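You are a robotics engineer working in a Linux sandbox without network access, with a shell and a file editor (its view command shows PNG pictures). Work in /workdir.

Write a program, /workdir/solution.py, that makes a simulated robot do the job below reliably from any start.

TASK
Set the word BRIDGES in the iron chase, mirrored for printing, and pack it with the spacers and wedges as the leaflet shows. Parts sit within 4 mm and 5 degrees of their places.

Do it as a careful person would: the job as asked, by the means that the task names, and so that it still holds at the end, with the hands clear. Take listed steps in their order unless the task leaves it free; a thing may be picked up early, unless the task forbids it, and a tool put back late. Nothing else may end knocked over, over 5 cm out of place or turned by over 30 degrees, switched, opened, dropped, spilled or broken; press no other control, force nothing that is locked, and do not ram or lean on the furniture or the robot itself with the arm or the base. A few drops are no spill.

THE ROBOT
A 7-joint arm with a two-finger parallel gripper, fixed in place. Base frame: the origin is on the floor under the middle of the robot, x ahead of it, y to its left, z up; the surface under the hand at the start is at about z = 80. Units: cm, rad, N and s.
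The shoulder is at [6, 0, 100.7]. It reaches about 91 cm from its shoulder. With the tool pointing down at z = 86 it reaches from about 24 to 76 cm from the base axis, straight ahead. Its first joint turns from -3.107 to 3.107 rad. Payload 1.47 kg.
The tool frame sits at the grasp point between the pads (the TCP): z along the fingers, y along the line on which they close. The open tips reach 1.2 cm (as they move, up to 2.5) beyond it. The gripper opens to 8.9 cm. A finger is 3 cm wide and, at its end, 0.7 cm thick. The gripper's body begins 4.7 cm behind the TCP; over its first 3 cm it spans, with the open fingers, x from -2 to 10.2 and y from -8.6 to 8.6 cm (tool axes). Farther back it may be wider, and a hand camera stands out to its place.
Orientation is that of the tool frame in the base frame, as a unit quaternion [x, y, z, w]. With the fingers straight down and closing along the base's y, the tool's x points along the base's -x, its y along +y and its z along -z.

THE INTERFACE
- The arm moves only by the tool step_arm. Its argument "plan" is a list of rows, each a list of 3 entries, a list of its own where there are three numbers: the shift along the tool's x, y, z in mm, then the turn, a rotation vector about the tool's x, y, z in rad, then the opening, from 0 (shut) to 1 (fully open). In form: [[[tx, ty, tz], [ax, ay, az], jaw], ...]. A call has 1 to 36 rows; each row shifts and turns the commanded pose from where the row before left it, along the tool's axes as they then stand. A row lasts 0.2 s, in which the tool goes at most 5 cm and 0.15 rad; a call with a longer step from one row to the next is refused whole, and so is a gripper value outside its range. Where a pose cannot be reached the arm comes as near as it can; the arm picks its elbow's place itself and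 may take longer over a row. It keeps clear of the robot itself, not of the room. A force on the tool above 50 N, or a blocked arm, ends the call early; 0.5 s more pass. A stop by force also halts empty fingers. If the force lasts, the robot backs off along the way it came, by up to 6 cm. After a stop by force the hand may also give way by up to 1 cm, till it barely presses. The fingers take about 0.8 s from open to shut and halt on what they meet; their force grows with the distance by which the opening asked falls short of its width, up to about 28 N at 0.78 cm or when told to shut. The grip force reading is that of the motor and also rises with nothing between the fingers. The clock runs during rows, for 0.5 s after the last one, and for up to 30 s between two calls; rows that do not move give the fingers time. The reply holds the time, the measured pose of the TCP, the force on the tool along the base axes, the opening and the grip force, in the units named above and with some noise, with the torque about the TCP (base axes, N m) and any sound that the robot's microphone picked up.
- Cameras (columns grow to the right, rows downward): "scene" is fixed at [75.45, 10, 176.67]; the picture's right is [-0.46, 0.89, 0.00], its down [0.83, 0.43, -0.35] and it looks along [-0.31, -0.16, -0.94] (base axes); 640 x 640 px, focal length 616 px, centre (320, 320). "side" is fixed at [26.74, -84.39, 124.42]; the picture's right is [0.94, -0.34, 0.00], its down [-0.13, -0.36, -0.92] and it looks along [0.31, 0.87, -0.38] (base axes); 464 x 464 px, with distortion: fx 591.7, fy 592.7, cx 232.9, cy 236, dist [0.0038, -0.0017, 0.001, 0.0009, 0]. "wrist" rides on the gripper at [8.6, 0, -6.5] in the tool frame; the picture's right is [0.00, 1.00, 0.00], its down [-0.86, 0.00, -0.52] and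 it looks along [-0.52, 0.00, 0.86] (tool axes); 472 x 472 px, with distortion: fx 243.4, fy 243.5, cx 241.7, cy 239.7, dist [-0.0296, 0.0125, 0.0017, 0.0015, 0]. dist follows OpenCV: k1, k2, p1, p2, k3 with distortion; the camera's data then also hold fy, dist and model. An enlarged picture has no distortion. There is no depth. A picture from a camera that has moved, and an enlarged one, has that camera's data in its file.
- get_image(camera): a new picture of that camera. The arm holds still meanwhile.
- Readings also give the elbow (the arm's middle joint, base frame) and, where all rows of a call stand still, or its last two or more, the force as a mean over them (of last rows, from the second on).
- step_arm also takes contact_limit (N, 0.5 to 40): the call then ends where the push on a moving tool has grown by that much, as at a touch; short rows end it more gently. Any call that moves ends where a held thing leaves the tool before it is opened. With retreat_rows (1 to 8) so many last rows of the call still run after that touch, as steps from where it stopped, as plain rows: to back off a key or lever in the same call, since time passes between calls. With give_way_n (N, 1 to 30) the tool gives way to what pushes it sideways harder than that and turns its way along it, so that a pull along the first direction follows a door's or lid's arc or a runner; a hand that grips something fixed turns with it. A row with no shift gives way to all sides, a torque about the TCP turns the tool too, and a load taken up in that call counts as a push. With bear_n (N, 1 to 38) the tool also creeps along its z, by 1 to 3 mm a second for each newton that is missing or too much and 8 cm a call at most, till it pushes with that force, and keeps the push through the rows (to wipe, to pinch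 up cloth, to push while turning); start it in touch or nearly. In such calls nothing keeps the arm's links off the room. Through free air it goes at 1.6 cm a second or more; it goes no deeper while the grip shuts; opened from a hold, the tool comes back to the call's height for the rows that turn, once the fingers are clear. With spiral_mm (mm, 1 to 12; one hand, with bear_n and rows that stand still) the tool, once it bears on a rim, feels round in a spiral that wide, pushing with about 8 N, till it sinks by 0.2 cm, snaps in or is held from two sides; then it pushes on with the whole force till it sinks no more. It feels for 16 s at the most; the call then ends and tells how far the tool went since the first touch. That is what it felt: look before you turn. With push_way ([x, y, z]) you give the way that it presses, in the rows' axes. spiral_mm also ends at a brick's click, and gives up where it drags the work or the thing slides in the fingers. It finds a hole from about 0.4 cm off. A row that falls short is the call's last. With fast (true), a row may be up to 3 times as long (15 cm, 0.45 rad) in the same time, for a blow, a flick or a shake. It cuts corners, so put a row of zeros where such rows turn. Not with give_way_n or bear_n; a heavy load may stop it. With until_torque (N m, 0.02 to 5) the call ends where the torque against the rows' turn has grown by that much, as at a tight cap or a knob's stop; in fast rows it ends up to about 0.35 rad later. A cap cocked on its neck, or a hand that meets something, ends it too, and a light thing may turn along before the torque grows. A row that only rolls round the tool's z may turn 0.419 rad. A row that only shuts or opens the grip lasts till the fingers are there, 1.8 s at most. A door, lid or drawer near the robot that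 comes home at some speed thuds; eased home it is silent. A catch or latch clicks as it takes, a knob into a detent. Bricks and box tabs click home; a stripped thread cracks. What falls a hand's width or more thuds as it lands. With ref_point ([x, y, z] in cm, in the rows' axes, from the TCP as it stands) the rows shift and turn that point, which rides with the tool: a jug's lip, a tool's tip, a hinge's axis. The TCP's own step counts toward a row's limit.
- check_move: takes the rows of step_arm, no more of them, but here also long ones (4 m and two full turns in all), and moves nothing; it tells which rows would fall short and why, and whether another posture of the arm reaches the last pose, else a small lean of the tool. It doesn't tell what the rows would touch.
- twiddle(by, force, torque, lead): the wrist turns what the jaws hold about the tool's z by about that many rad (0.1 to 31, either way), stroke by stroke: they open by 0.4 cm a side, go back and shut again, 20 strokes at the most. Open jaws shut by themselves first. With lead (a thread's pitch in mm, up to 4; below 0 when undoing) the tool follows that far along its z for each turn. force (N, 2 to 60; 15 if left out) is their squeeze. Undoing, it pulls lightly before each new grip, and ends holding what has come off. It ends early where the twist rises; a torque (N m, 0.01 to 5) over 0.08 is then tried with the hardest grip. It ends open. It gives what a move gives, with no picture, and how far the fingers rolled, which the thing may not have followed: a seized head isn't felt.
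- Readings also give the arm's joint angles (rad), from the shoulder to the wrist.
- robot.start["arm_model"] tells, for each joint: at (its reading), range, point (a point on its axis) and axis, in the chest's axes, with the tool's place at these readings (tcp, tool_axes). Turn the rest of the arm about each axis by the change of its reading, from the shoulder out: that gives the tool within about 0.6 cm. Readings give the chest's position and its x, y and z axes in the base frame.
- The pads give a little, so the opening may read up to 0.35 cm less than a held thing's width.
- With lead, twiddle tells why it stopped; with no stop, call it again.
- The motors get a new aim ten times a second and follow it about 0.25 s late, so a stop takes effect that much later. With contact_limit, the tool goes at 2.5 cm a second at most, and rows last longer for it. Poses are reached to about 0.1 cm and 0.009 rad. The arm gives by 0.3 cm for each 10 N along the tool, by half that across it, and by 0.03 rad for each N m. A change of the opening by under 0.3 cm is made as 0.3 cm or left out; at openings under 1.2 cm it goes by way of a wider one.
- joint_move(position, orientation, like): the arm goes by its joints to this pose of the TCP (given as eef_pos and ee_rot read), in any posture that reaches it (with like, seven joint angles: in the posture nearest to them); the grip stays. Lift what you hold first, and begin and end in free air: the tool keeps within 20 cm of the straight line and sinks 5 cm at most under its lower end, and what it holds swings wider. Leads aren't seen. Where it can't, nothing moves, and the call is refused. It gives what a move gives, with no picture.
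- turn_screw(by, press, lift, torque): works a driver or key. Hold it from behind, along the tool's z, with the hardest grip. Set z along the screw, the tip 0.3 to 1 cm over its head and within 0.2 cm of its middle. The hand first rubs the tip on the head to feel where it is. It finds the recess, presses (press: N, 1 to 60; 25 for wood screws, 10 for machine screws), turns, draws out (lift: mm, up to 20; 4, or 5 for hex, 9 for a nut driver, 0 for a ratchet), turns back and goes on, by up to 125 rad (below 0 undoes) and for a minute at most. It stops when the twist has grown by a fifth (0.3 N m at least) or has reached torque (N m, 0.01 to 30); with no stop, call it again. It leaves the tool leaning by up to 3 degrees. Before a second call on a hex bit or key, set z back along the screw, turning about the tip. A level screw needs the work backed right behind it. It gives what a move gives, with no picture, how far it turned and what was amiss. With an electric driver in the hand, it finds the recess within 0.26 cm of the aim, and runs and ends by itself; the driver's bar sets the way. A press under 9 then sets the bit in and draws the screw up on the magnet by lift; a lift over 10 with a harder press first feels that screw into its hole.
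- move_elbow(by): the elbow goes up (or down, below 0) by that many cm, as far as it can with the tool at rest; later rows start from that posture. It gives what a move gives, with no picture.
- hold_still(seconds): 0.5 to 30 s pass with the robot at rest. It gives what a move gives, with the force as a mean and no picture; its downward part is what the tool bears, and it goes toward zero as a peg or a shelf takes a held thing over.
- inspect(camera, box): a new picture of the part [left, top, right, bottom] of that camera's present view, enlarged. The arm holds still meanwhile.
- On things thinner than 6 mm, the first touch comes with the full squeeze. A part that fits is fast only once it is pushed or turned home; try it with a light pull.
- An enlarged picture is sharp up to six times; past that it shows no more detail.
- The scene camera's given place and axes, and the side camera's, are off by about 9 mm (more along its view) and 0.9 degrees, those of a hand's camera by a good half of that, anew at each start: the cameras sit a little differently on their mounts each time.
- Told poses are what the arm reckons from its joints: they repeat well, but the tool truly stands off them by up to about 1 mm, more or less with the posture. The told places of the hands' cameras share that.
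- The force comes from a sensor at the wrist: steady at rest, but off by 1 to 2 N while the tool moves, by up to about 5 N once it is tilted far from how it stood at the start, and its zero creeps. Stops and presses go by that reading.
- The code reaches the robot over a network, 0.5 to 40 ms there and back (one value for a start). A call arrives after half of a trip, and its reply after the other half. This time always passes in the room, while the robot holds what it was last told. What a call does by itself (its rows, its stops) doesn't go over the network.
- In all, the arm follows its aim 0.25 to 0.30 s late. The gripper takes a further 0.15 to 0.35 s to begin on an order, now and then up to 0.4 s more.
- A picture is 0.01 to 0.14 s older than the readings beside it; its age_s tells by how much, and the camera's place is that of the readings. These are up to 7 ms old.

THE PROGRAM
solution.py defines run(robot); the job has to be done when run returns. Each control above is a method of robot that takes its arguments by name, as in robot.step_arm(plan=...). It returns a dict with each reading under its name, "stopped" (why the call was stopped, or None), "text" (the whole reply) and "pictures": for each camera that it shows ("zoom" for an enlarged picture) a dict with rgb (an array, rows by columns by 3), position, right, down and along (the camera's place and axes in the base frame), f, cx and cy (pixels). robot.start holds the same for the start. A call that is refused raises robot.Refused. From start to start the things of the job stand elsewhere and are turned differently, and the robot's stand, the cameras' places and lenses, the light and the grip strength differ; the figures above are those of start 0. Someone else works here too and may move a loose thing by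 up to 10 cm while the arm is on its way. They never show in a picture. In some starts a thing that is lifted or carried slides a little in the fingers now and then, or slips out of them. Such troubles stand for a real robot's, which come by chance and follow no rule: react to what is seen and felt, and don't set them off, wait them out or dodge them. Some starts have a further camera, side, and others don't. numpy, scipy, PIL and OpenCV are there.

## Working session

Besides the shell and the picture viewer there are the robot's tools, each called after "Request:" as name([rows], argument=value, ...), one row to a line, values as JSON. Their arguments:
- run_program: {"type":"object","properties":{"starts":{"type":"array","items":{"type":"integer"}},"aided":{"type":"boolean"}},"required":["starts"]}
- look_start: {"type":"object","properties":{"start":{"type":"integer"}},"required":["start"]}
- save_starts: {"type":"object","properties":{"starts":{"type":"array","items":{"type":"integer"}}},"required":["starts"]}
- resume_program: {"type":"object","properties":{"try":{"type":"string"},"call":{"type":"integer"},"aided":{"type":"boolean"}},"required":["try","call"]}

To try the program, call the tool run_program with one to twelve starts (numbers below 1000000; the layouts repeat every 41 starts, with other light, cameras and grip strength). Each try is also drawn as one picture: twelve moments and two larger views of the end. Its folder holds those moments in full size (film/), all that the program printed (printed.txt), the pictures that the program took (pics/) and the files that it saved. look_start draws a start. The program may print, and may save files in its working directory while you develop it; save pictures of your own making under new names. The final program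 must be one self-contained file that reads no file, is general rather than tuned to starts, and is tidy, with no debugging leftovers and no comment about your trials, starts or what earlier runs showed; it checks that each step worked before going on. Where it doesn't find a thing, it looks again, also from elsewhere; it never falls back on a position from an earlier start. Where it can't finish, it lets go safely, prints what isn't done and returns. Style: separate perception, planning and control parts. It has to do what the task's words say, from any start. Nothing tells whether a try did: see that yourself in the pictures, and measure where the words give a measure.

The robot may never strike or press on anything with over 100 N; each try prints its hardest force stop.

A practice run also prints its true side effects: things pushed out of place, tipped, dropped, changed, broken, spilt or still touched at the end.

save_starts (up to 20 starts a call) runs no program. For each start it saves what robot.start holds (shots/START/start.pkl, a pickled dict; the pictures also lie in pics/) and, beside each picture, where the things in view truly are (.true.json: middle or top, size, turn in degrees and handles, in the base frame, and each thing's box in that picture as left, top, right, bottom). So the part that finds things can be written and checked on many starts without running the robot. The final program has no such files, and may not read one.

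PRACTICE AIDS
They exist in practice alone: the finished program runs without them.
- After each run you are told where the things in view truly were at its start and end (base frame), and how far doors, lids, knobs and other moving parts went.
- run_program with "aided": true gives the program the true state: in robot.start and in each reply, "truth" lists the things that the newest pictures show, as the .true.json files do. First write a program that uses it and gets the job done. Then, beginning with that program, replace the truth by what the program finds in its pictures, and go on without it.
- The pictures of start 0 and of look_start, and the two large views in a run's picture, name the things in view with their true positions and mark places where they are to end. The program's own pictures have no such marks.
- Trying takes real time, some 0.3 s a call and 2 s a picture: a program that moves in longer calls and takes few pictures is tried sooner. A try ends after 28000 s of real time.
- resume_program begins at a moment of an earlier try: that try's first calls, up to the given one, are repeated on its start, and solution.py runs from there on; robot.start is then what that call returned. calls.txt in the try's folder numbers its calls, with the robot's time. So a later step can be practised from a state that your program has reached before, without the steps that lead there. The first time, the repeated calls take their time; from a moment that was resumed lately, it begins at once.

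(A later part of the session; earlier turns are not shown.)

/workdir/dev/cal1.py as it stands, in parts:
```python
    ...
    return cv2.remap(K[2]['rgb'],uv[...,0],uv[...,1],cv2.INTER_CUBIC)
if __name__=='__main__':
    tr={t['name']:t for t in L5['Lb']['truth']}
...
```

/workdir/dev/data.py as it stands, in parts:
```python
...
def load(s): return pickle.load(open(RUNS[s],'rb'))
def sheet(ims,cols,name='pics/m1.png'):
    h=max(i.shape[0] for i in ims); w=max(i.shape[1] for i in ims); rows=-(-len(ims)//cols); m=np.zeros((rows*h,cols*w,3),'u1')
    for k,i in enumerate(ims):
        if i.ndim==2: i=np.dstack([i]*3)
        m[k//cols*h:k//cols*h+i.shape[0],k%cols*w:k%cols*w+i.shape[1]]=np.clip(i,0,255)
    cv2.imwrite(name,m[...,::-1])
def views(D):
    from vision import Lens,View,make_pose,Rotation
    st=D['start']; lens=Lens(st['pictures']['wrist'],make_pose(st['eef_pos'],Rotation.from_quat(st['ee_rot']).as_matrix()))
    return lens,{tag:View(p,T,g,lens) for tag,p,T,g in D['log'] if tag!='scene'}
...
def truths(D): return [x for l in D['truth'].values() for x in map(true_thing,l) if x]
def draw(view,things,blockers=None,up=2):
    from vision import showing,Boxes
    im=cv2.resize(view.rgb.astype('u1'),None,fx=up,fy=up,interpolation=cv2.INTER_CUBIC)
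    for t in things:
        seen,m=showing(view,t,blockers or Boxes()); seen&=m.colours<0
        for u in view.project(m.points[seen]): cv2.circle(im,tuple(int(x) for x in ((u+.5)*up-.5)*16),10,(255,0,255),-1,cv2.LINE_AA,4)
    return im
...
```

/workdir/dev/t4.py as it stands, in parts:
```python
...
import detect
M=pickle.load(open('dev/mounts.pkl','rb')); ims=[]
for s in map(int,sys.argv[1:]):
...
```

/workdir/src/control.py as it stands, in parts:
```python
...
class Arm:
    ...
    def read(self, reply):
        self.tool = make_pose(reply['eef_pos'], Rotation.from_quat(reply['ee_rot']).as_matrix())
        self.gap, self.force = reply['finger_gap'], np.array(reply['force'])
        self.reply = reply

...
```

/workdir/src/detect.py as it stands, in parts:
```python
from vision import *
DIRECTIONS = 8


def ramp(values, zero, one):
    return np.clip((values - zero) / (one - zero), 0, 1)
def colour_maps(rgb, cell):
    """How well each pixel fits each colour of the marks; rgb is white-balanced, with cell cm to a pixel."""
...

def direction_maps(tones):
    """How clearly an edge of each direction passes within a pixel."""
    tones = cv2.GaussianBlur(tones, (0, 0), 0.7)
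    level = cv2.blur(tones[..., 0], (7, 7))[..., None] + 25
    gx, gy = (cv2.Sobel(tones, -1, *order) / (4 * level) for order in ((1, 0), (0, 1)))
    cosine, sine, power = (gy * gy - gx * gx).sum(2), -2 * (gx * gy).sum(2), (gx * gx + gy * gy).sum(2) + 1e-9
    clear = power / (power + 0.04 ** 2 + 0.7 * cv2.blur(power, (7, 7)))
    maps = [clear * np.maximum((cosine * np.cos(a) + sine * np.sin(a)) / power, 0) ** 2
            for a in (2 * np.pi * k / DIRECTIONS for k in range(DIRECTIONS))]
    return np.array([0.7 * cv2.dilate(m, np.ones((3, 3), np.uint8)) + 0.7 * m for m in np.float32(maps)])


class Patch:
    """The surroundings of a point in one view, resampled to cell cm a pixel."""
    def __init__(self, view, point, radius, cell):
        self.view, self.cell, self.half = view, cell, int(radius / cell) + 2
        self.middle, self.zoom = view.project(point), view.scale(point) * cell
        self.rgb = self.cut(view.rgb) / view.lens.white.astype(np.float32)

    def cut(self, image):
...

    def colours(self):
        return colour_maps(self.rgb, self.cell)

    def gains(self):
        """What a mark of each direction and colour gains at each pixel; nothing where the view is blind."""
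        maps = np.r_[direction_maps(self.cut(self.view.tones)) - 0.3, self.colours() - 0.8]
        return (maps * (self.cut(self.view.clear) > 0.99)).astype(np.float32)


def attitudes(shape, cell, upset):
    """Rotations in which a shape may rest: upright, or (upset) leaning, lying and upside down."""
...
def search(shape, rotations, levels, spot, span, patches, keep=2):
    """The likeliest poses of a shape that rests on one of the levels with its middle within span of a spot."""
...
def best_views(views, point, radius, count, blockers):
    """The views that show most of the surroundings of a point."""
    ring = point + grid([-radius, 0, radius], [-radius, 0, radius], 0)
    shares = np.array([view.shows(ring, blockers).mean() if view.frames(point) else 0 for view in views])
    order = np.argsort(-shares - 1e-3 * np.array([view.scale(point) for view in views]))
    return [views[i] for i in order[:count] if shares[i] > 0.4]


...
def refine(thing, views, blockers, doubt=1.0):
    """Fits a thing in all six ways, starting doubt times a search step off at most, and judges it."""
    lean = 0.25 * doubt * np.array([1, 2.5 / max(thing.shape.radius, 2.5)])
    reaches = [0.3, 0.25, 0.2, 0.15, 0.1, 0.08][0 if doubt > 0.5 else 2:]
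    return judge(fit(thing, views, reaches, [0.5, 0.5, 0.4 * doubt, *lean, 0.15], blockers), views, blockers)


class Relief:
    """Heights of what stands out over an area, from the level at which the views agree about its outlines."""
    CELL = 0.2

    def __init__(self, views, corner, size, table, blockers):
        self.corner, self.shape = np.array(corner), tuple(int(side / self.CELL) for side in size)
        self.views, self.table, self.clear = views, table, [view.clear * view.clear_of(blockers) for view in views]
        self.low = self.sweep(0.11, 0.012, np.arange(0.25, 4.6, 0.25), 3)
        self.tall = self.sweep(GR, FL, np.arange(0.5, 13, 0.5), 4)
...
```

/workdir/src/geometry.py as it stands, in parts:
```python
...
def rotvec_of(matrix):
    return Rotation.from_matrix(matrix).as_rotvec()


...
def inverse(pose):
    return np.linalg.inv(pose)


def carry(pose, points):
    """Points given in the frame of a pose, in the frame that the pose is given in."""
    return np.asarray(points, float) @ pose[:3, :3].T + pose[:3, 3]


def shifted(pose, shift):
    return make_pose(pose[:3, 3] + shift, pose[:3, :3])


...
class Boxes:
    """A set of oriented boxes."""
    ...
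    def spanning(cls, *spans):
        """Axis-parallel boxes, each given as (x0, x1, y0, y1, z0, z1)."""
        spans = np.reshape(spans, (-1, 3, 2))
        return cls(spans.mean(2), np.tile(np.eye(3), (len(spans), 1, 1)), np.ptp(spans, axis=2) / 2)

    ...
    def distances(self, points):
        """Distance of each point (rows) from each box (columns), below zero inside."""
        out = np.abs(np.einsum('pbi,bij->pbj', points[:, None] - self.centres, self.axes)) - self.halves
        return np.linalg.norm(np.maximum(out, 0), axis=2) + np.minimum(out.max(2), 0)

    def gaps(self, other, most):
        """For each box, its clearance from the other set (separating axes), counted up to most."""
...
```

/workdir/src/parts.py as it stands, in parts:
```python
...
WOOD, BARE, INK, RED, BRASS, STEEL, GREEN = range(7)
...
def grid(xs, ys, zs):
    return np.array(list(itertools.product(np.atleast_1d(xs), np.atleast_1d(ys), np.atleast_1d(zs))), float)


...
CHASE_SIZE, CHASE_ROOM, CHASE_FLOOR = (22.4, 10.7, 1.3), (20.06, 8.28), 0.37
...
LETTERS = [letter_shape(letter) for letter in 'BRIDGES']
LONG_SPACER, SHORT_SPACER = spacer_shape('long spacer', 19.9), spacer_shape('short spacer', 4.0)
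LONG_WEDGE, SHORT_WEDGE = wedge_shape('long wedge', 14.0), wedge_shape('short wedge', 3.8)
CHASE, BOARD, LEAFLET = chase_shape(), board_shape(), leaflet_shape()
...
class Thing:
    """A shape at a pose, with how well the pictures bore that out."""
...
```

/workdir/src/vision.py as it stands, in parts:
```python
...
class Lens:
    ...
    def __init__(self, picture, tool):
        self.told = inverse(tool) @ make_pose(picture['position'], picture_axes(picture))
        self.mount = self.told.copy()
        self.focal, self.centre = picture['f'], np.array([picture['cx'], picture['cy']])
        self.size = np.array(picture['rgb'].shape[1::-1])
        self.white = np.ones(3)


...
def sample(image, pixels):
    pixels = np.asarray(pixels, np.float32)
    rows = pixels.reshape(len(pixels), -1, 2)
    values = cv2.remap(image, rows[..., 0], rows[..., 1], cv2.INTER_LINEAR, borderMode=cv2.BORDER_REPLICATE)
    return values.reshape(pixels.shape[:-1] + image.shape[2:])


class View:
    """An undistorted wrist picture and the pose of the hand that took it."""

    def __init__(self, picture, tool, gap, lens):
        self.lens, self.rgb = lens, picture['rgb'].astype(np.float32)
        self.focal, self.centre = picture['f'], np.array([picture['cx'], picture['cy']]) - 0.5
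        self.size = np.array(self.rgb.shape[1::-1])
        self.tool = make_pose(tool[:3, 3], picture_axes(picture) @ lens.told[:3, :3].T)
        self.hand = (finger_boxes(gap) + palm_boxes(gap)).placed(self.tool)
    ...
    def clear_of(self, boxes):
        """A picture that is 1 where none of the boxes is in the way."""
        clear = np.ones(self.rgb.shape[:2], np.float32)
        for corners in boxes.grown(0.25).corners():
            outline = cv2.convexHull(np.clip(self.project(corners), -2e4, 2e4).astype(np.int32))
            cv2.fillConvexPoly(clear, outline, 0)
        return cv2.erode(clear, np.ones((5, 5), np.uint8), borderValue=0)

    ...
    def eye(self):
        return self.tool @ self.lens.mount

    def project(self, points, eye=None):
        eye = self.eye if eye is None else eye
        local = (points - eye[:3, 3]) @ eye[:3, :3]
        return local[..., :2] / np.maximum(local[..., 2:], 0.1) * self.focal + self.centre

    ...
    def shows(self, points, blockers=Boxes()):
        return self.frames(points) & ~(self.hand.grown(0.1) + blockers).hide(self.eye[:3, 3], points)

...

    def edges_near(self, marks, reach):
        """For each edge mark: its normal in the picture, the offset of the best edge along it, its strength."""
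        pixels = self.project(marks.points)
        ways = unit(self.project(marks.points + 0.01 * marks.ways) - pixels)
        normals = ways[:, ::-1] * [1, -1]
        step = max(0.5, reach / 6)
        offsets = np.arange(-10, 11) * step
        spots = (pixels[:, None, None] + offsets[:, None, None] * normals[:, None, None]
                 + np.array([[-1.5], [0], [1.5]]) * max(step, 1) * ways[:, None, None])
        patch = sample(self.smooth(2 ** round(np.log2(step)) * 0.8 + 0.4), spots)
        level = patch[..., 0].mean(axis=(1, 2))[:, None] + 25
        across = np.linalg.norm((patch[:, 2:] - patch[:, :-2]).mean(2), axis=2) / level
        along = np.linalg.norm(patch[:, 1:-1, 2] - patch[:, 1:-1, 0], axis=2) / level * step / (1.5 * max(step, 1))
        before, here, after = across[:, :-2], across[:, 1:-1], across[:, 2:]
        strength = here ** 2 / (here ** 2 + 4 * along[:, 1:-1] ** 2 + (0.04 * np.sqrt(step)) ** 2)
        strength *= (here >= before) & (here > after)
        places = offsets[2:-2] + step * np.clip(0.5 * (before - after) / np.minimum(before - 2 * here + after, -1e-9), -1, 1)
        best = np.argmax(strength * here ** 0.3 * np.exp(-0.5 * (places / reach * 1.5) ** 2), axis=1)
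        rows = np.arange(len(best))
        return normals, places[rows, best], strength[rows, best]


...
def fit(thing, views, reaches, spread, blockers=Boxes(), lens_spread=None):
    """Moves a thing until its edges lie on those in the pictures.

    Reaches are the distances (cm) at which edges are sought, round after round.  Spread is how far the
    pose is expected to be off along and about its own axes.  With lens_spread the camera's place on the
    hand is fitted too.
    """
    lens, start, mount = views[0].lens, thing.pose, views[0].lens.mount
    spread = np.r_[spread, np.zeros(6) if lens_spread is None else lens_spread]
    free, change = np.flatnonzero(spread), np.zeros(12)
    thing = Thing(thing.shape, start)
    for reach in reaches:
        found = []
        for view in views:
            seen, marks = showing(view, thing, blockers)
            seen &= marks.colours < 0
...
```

View /workdir/pics/m1.png

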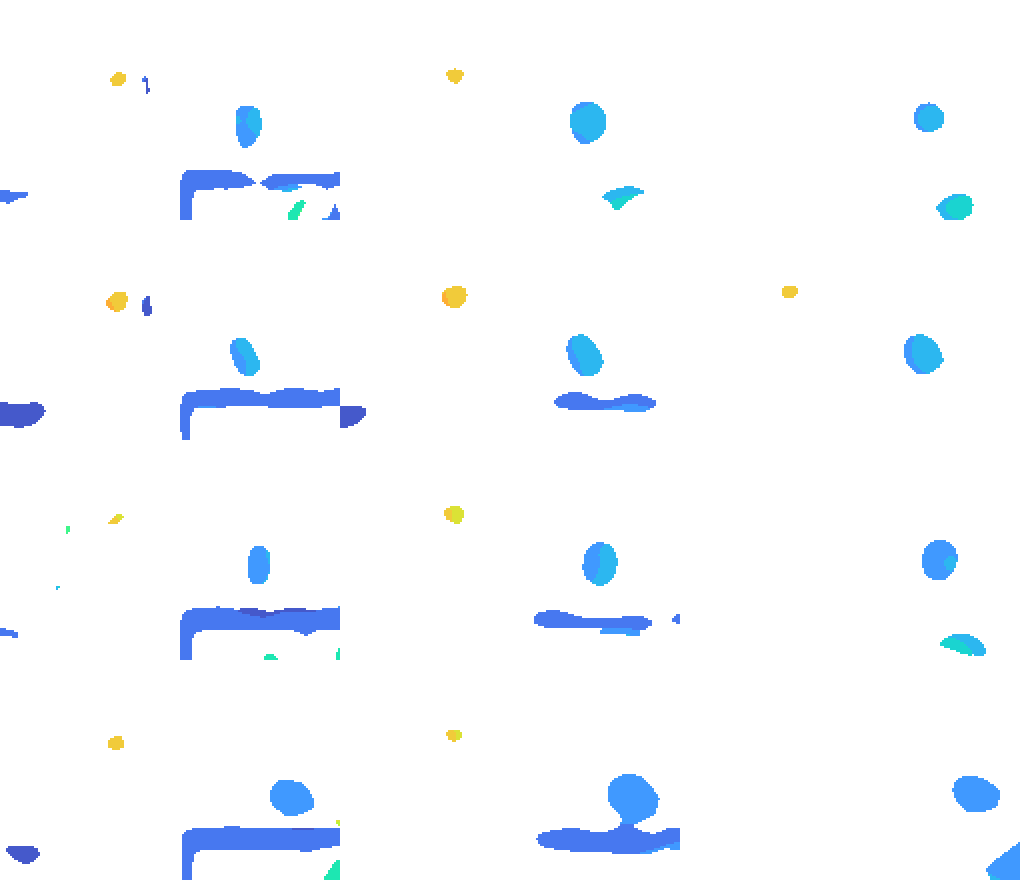

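```bash
cd /workdir && python3 - <<'E'
s=open('src/detect.py').read()
a=s.index("class Relief")
s=s[:a]+'''class Plan:
    """Lays views onto level planes over an area of the table."""
    CELL = 0.2

    def __init__(self, views, middle, half_size, table, blockers):
        self.corner = np.array(middle[:2]) - half_size
        self.shape = tuple(int(2 * half / self.CELL) for half in half_size)
        self.views, self.table, self.clear = views, table, [view.clear * view.clear_of(blockers) for view in views]

    def total(self, images, height):
        """The sum of images, one for each view, on the plane at a height over the table."""
        total = np.zeros(self.shape + images[0].shape[2:], np.float32)
        for image, view in zip(images, self.views):
            plane = np.c_[Y * self.CELL, X * self.CELL, np.r_[self.corner, self.table + height] - view.eye[:3, 3]]
            warp = np.c_[view.focal * X, view.focal * Y, [*view.centre, 1]] @ view.eye[:3, :3].T @ plane
            frame = grid([0, view.size[0]], [0, view.size[1]], 1) @ np.linalg.inv(warp).T
            frame = frame[:, :2] / np.maximum(frame[:, 2:], 1e-6)
            (left, top), (right, bottom) = np.clip([frame.min(0), frame.max(0)], 0, self.shape[::-1]).astype(int)
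            if right > left and bottom > top:
                part = total[top:bottom, left:right]
                part += cv2.warpPerspective(image, warp @ [[1, 0, left], [0, 1, top], Z], part.shape[1::-1],
                                            flags=cv2.INTER_LINEAR | cv2.WARP_INVERSE_MAP)
        return total

    def points(self, where, heights):
        rows, columns = np.nonzero(where)
        return np.c_[self.corner + self.CELL * np.c_[rows, columns], self.table + np.broadcast_to(heights, self.shape)[where]]

    def coloured(self, colour, height):
        """Points at a height that most views show in a colour."""
        images = [np.dstack([view.colours()[colour] * clear, clear]) for view, clear in zip(self.views, self.clear)]
        votes, count = cv2.split(self.total(images, height))
        return self.points(votes > 0.5 * np.maximum(count, 1), height)

    def raised(self, grain, heights, fewest, shading):
        """Points where the views agree about details of a grain (cm) far better at a height than on the table."""
        details = [self.detail(view, clear, grain, shading) for view, clear in zip(self.views, self.clear)]
        result, best = np.zeros(self.shape), np.maximum(self.agreement(details, 0, grain)[0] + 0.25, 0.5)
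        for height in heights:
            agreement, count = self.agreement(details, height, grain)
            better = (agreement > best) & (count > fewest - 0.5)
            result[better], best[better] = height, agreement[better]
        return self.points(ndimage.binary_opening(result > 0, np.ones((3, 3))), result)

    def detail(self, view, clear, grain, shading):
        """Local contrast in brightness (weighted by shading) and hue, its square, and where the view is clear."""
        blur = grain * view.focal / (view.eye[2, 3] - self.table)
        fine, coarse = (cv2.GaussianBlur(view.tones, (0, 0), k * blur)[..., ::2] for k in (1, 2.7))
        detail = (fine - coarse) * np.float32([shading, 1]) / (coarse[..., :1] + 25)
        power = cv2.GaussianBlur((detail ** 2).sum(2), (0, 0), 2.7 * blur)
        detail *= (clear / np.sqrt(power + (0.005 + 0.007 * shading) ** 2))[..., None]
        return np.dstack([detail, (detail ** 2).sum(2), clear])

    def agreement(self, details, height, grain):
        first, second, squares, count = cv2.split(self.total(details, height))
        shared, possible = first ** 2 + second ** 2 - squares, np.maximum(count - 1, 0) * (squares + 0.15 * count) + 1e-3
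        shared, possible = (cv2.GaussianBlur(m, (0, 0), 3.5 * grain / self.CELL) for m in (shared, possible))
        return shared / possible, count


def tiles(points, spacing, fewest):
    """The middles of the squares of a grid that hold at least so many of the points."""
    if not len(points):
        return points
    squares, which, counts = np.unique(np.rint(points[:, :2] / spacing), axis=0, return_inverse=True, return_counts=True)
    return np.c_[squares * spacing, np.bincount(which.ravel(), points[:, 2]) / counts][counts >= fewest]


def apart_from(points, boxes, distance):
    return points[boxes.distances(points).min(1, initial=np.inf) > distance] if len(points) else points


def proposals(shapes, spots, views, bench, blockers, upset, tries):
    """Fitted and judged poses of shapes of about one size, from a search round each spot."""
    radius = max(shape.radius for shape in shapes)
    cell = search_cell(shapes[0])
    rotations = {shape: np.concatenate([attitudes(shape, cell, u) for u in {False, upset}]) for shape in shapes}
    rough = {shape: [] for shape in shapes}
    for spot in spots:
        chosen = best_views(views, spot, min(radius, 4), 3 if upset else 4, blockers)
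        patches = [Patch(view, spot, 1.1 * radius + 24 * cell, cell) for view in chosen]
        patches = [(patch, patch.gains()) for patch in patches]
        for shape in shapes if patches else ():
            rough[shape] += search(shape, rotations[shape], bench.levels(spot, radius), spot, 12 * cell, patches, 2 + upset)
    found = []
    for things in rough.values():
        kept = []
        for thing in sorted(things, key=lambda t: -t.evidence):
            if len(kept) < tries and not any(alike(thing, other, 0.5, 0.25) for other in kept):
                kept.append(thing)
        found += [refine(thing, best_views(views, thing.centre, min(radius, 4), 5, blockers), blockers) for thing in kept]
    return found


def search_cell(shape):
    return 0.1 if shape.radius < 3 else 0.16


def alike(a, b, distance, angle):
    return (np.linalg.norm(a.centre - b.centre) < distance
            and np.linalg.norm(rotvec_of(a.pose[:3, :3].T @ b.pose[:3, :3])) < angle)


def choose(things, wanted, taken, least):
    """The best things that are among the wanted shapes and overlap neither each other nor the taken boxes."""
    wanted, chosen = list(wanted), []
    for thing in sorted(things, key=lambda t: -t.evidence):
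        if thing.shape in wanted and thing.match > least and thing.boxes.gaps(taken, 0).min() > -0.35:
            wanted.remove(thing.shape)
            chosen.append(thing)
            taken = taken + thing.boxes
    return chosen


def without(shapes, things):
    shapes = list(shapes)
    for thing in things:
        shapes.remove(thing.shape)
    return shapes


def boxes_of(things):
    return sum((thing.boxes for thing in things), Boxes())


def solids_of(things):
    return sum((thing.solid for thing in things), Boxes())


def find_parts(wanted, views, plan, bench, known):
    """The wanted shapes that the views show, and the raised points that nothing accounts for."""
    raised = plan.raised(0.11, np.arange(0.25, 5.6, 0.25), 3, 1.0)
    seeds = {'letter': raised, 'spacer': np.concatenate([plan.coloured(RED, h) for h in (1.4, 3.0)]),
             'wedge': np.concatenate([plan.coloured(BRASS, h) for h in (1.4, 3.0, 5.0)])}
    found = []
    for upset, least in ((False, SURE), (True, LIKELY)):
        for group in ([LONG_WEDGE], [SHORT_WEDGE], [LONG_SPACER], [SHORT_SPACER], LETTERS):
            missing = without(wanted, found)
            shapes = [shape for shape in group if shape in missing]
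            if shapes:
                taken = boxes_of(known + found)
                points = apart_from(seeds[shapes[0].kind], taken + bench.boxes * (shapes[0].kind == 'letter'), 0.8)
                spots = tiles(points, 24 * search_cell(shapes[0]), 6)
                things = proposals(shapes, spots, views, bench, bench.solid + solids_of(known + found), upset, 14 if upset else 6)
                LOG.append((upset,len(spots),things))
                found += choose(things, missing, taken + bench.boxes, least)
    return found, apart_from(raised, boxes_of(known + found) + bench.boxes, 1.0)


@dataclass
class Bench:
    """The things that stay: the table, the board, the chase and the leaflet."""
    chase: Thing
    board: Thing
    leaflet: Thing

    @property
    def table(self):
        return self.board.pose[2, 3]

    @property
    def boxes(self):
        top = Boxes.spanning((0, 200, -150, 150, self.table - 5, self.table))
        return top + boxes_of([self.chase, self.board, self.leaflet])

    @property
    def solid(self):
        return solids_of([self.chase, self.board, self.leaflet])

    def levels(self, spot, reach):
        """The heights on which a thing at a spot could rest."""
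        levels = []
        for thing, half, level in ((self.chase, np.array(CHASE_ROOM) / 2, self.chase.pose[2, 3] + CHASE_FLOOR),
                                   (self.board, np.array(BOARD.size[:2]) / 2, self.chase.pose[2, 3])):
            outside = (np.abs(carry(inverse(thing.pose), spot)[:2]) - half).max()
            if outside < 2:
                levels.append(level)
            if outside < -2 - reach * (thing is self.board):
                return levels
        return levels + [self.table]
SURE, LIKELY = 0.6, 0.35
LOG=[]
'''
s=s.replace("taken + bench.boxes * (shapes[0].kind == 'letter'), 0.8)","taken + bench.boxes if group is LETTERS else taken, 0.8)")
a=s.index("DIRECTIONS = 8"); b=s.index("def direction_maps")
colour=s[a:b]; s=s[:a]+"DIRECTIONS = 8\n\n\n"+s[b:]
open('src/detect.py','w').write(s)
v=open('src/vision.py').read()
v=v.replace("class View:",colour.replace("DIRECTIONS = 8\n\n\n","")+"class View:")
v=v.replace("    def edges_near(","""    def colours(self):
        if 'colours' not in self.cache:
            self.cache['colours'] = colour_maps(cv2.GaussianBlur(self.rgb, (0, 0), 1) / self.lens.white, 0.1)
        return self.cache['colours']

    def edges_near(""").replace("self.white = np.ones(3)","self.white = np.ones(3, np.float32)")
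v=v.replace("    lens, start, mount =","    if not views:\n        return thing\n    lens, start, mount =")
open('src/vision.py','w').write(v)
E
sed -i 's/ \/ view.lens.white.astype(np.float32)/ \/ view.lens.white/' src/detect.py
cat > dev/t5.py <<'E'
from data import *
from detect import *
import detect
M=pickle.load(open('dev/mounts.pkl','rb')); ims=[]
ALL=LETTERS+[LONG_SPACER,LONG_SPACER,SHORT_SPACER,LONG_WEDGE,SHORT_WEDGE]
def nm(s): return ''.join(w[0] for w in s.name.split()) if s.kind!='letter' else s.name[-1]
def check(f,T):
    c=[t for t in T if t.shape is f.shape]; t=min(c,key=lambda t:np.linalg.norm(f.centre-t.t['centre'])); d=np.linalg.norm(f.centre-t.t['centre'])
    tilt=np.degrees(np.arccos(f.pose[2,2])); yaw=np.degrees(np.arctan2(f.pose[1,0],f.pose[0,0])); p=180 if f.shape.symmetric else 360; dy=(yaw-t.t['yaw']+p/2)%p-p/2
    if f.shape.kind=='spacer': tilt=min(tilt,180-tilt)
    return d<.35 and abs(tilt-t.t['tilt'])<6 and (abs(dy)<5 or t.t['tilt']>10),d,tilt,t.t['tilt'],dy
if __name__=='__main__':
  for s in map(int,sys.argv[1:]):
    D=load(s); lens,V=views(D); T=truths(D); lens.mount,cp=M[s]; S=[v for k,v in V.items() if k[0] in 's']; t0=time.time()
    w=np.median(np.concatenate([sample(v.rgb,v.project(P)) for v in S for P in [carry(cp,grid([-6,0,6],[-2,2],.4))] if v.shows(P).all()]),0); lens.white=np.float32(w/w.mean())
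    bench=Bench(Thing(CHASE,cp),Thing(BOARD,shifted(cp,[-3.2,0,-1.5])),Thing(LEAFLET,shifted(cp,[7.45,-1.4,-1.5])))
    plan=Plan(S,cp[:3,3]-[2,0,0],(26,52),bench.table,bench.leaflet.solid); detect.LOG.clear()
    F,rest=find_parts(ALL,S,plan,bench,[])
    print(s,f'{time.time()-t0:.0f}s',[(int(u),n) for u,n,_ in LOG],'rest',len(rest),'missing',[nm(x) for x in without(ALL,F)])
    o=''
    for f in F:
        ok,d,tilt,tt,dy=check(f,T); riv=[x for _,_,l in LOG for x in l if np.linalg.norm(x.centre-f.centre)<2 and not check(x,T)[0] and x is not f]
        r=max(riv,key=lambda x:x.evidence) if riv else None
        o+=f" {nm(f.shape)} {f.match:.2f}/{f.evidence:.0f}"+(f"({nm(r.shape)} {r.match:.2f}/{r.evidence:.0f})" if r else '')+(f"[t{tilt:.0f}/{tt} d{d:.2f}]" if tt or not ok else '')+('' if ok else ' BAD!')
        if tt or not ok:
            for v in best_views(S,f.centre,2,3,Boxes()): ims.append(cut(v,draw(v,[f]),f.centre,3.5,170))
    print(o,'| false best',max([x.match for _,_,l in LOG for x in l if all(np.linalg.norm(x.centre-f.centre)>1.2*f.shape.radius+1 for f in F)],default=0))
  if ims: sheet(ims,9,'pics/m%d.png'%(1+(len(sys.argv)%2)))
E
(OMP_NUM_THREADS=1 python3 dev/t5.py 0 2 4 8 9 10 > /tmp/a.txt 2>&1 & OMP_NUM_THREADS=1 python3 dev/t5.py 11 13 14 17 19 > /tmp/b.txt 2>&1; wait); cat /tmp/a.txt /tmp/b.txt
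```

```text
0 23s [(0, 19), (0, 20), (0, 27), (0, 16), (0, 60), (1, 18)] rest 1083 missing []
 lw 0.69/14 ls 0.74/18 ls 0.75/17 ss 0.67/8(ss 0.36/3) B 0.71/22(B 0.52/14) G 0.73/20(G 0.56/17) D 0.69/20(D 0.59/16) E 0.69/18(S 0.33/4) R 0.67/18(I 0.38/5) S 0.69/17(B 0.39/7) I 0.76/17 sw 0.59/6(sw 0.54/6) | false best 0.4649386035786013
2 24s [(0, 28), (0, 45), (0, 19), (0, 16), (0, 51), (1, 23)] rest 610 missing []
 lw 0.65/15 sw 0.65/8(sw 0.32/2) ls 0.80/20(ls 0.63/13) ls 0.81/19(ls 0.63/13) ss 0.73/10 G 0.76/22(G 0.57/16) R 0.71/19(B 0.44/10) B 0.68/19(B 0.53/13) S 0.69/19(B 0.37/7) E 0.66/16(D 0.44/10) I 0.73/16 D 0.68/22(D 0.24/0)[t27/26 d0.06] | false best 0.4609272843108277
4 28s [(0, 25), (0, 33), (0, 28), (0, 15), (0, 56), (1, 29)] rest 896 missing []
 lw 0.71/18 sw 0.66/8 ls 0.81/18 ls 0.82/16 ss 0.70/10 G 0.78/26(G 0.59/19) R 0.80/26(B 0.52/15) D 0.77/25(D 0.67/21) B 0.76/24(B 0.58/16) E 0.73/20(S 0.41/7) I 0.73/16 S 0.73/21[t27/27 d0.09] | false best 0.48838855555624383
8 28s [(0, 5), (0, 3), (0, 26), (0, 15), (0, 65), (1, 3), (1, 33)] rest 625 missing []
 lw 0.63/11(lw 0.07/-8) ls 0.79/17 ls 0.72/13(ls 0.00/0) ss 0.76/9 G 0.71/20(G 0.54/14) R 0.67/19(B 0.47/11) B 0.66/19(B 0.51/13) D 0.66/18(D 0.57/15) E 0.66/17(S 0.39/7) I 0.71/16(I 0.39/6) sw 0.53/6(sw 0.43/4) S 0.64/7(S 0.58/7)[t89/90 d0.04] | false best 0.4817606194483036
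9 30s [(0, 16), (0, 23), (0, 24), (0, 15), (0, 66), (1, 15), (1, 32)] rest 1039 missing []
 lw 0.71/16 sw 0.63/8 ls 0.79/18(ls 0.60/14) ls 0.75/18(ls 0.61/15) G 0.75/24(G 0.57/17) B 0.78/23(B 0.55/14) S 0.75/22(B 0.40/9) E 0.75/20(D 0.43/11) R 0.70/20(B 0.48/11) I 0.78/17 ss 0.75/9(ss 0.50/5)[t87/90 d0.08] D 0.70/23(D 0.35/6)[t21/20 d0.03] | false best 0.4852574337410665
10 42s [(0, 24), (0, 30), (0, 32), (0, 15), (0, 77), (1, 26), (1, 44)] rest 1222 missing []
 lw 0.71/15 ls 0.74/14 ls 0.75/14(ls 0.64/11) ss 0.67/7 G 0.74/21(G 0.58/16) D 0.72/21(D 0.61/17) R 0.70/20(B 0.47/11) B 0.68/19(B 0.49/11) E 0.67/17(S 0.38/7) I 0.73/15(I 0.38/4) sw 0.63/7 S 0.58/9(S 0.50/6)[t89/90 d0.13] | false best 0.42549127220655925
11 18s [(0, 29), (0, 40), (0, 29), (0, 15), (0, 58)] rest 693 missing []
 lw 0.70/16 sw 0.66/8 ls 0.85/23 ls 0.80/18(ls 0.67/15) ss 0.69/9 G 0.78/24(G 0.59/17) B 0.79/24(B 0.58/16) S 0.84/23(B 0.43/10) D 0.77/22(D 0.67/19)[t3/3 d0.09] R 0.78/21(B 0.49/12) E 0.73/21(S 0.43/9) I 0.80/16 | false best 0.44925598315550397
13 26s [(0, 22), (0, 23), (0, 27), (0, 16), (0, 57), (1, 30)] rest 812 missing []
 lw 0.71/16(lw 0.49/10) sw 0.62/7 ls 0.83/17(ls 0.68/13) ls 0.72/17(ls 0.62/13) ss 0.75/10(ss 0.00/0) R 0.76/23(B 0.51/12) G 0.74/22(G 0.58/16) B 0.70/21(B 0.51/13) S 0.75/20 E 0.69/18(B 0.45/10) I 0.73/16 D 0.61/8(D 0.28/3)[t88/90 d0.11] | false best 0.4615272254924032
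14 26s [(0, 12), (0, 11), (0, 24), (0, 17), (0, 53), (1, 25)] rest 790 missing []
 lw 0.73/16 sw 0.66/8 ls 0.81/20(ls 0.46/7)[t5/5 d0.06] ls 0.79/18(ls 0.68/16) ss 0.78/10 G 0.80/25(G 0.60/19) B 0.78/25(B 0.59/17) S 0.79/21(B 0.46/11) R 0.74/21(D 0.40/9) E 0.72/19(D 0.45/11) I 0.73/17(I 0.42/7) D 0.71/23(I 0.34/3)[t34/35 d0.04] | false best 0.49735752951344764
17 40s [(0, 44), (0, 67), (0, 26), (0, 16), (0, 73), (1, 46)] rest 1319 missing []
 lw 0.73/17 sw 0.68/8(sw 0.36/3) ls 0.78/18 ls 0.67/17 ss 0.72/10(ss 0.23/-0) G 0.76/24(G 0.57/17) B 0.72/22(B 0.51/13) S 0.77/21(B 0.41/9) E 0.75/21(B 0.43/11) R 0.69/21(S 0.26/1)[t23/23 d0.14] I 0.77/17 D 0.74/21(D 0.50/12)[t19/19 d0.06] | false best 0.4958740876228037
19 46s [(0, 63), (0, 81), (0, 24), (0, 15), (0, 57), (1, 59), (1, 31)] rest 881 missing []
 lw 0.70/16(sw 0.54/6) ls 0.79/21 ls 0.81/17(ls 0.57/11) ss 0.70/8 B 0.75/23(B 0.55/15) G 0.77/23(G 0.60/17) S 0.75/21(B 0.44/11) R 0.70/19(B 0.47/11) E 0.72/18(D 0.38/7) I 0.70/15(I 0.44/7) sw 0.59/7(sw 0.44/4) D 0.68/12[t89/91 d0.12] | false best 0.4335223813846907
```

```bash
cd /workdir
python3 -c "
import cv2,numpy as np
a=cv2.imread('pics/m1.png');b=cv2.imread('pics/m2.png');cv2.imwrite('pics/m1.png',np.vstack([a,b]))"
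```

```text
(no output)
```

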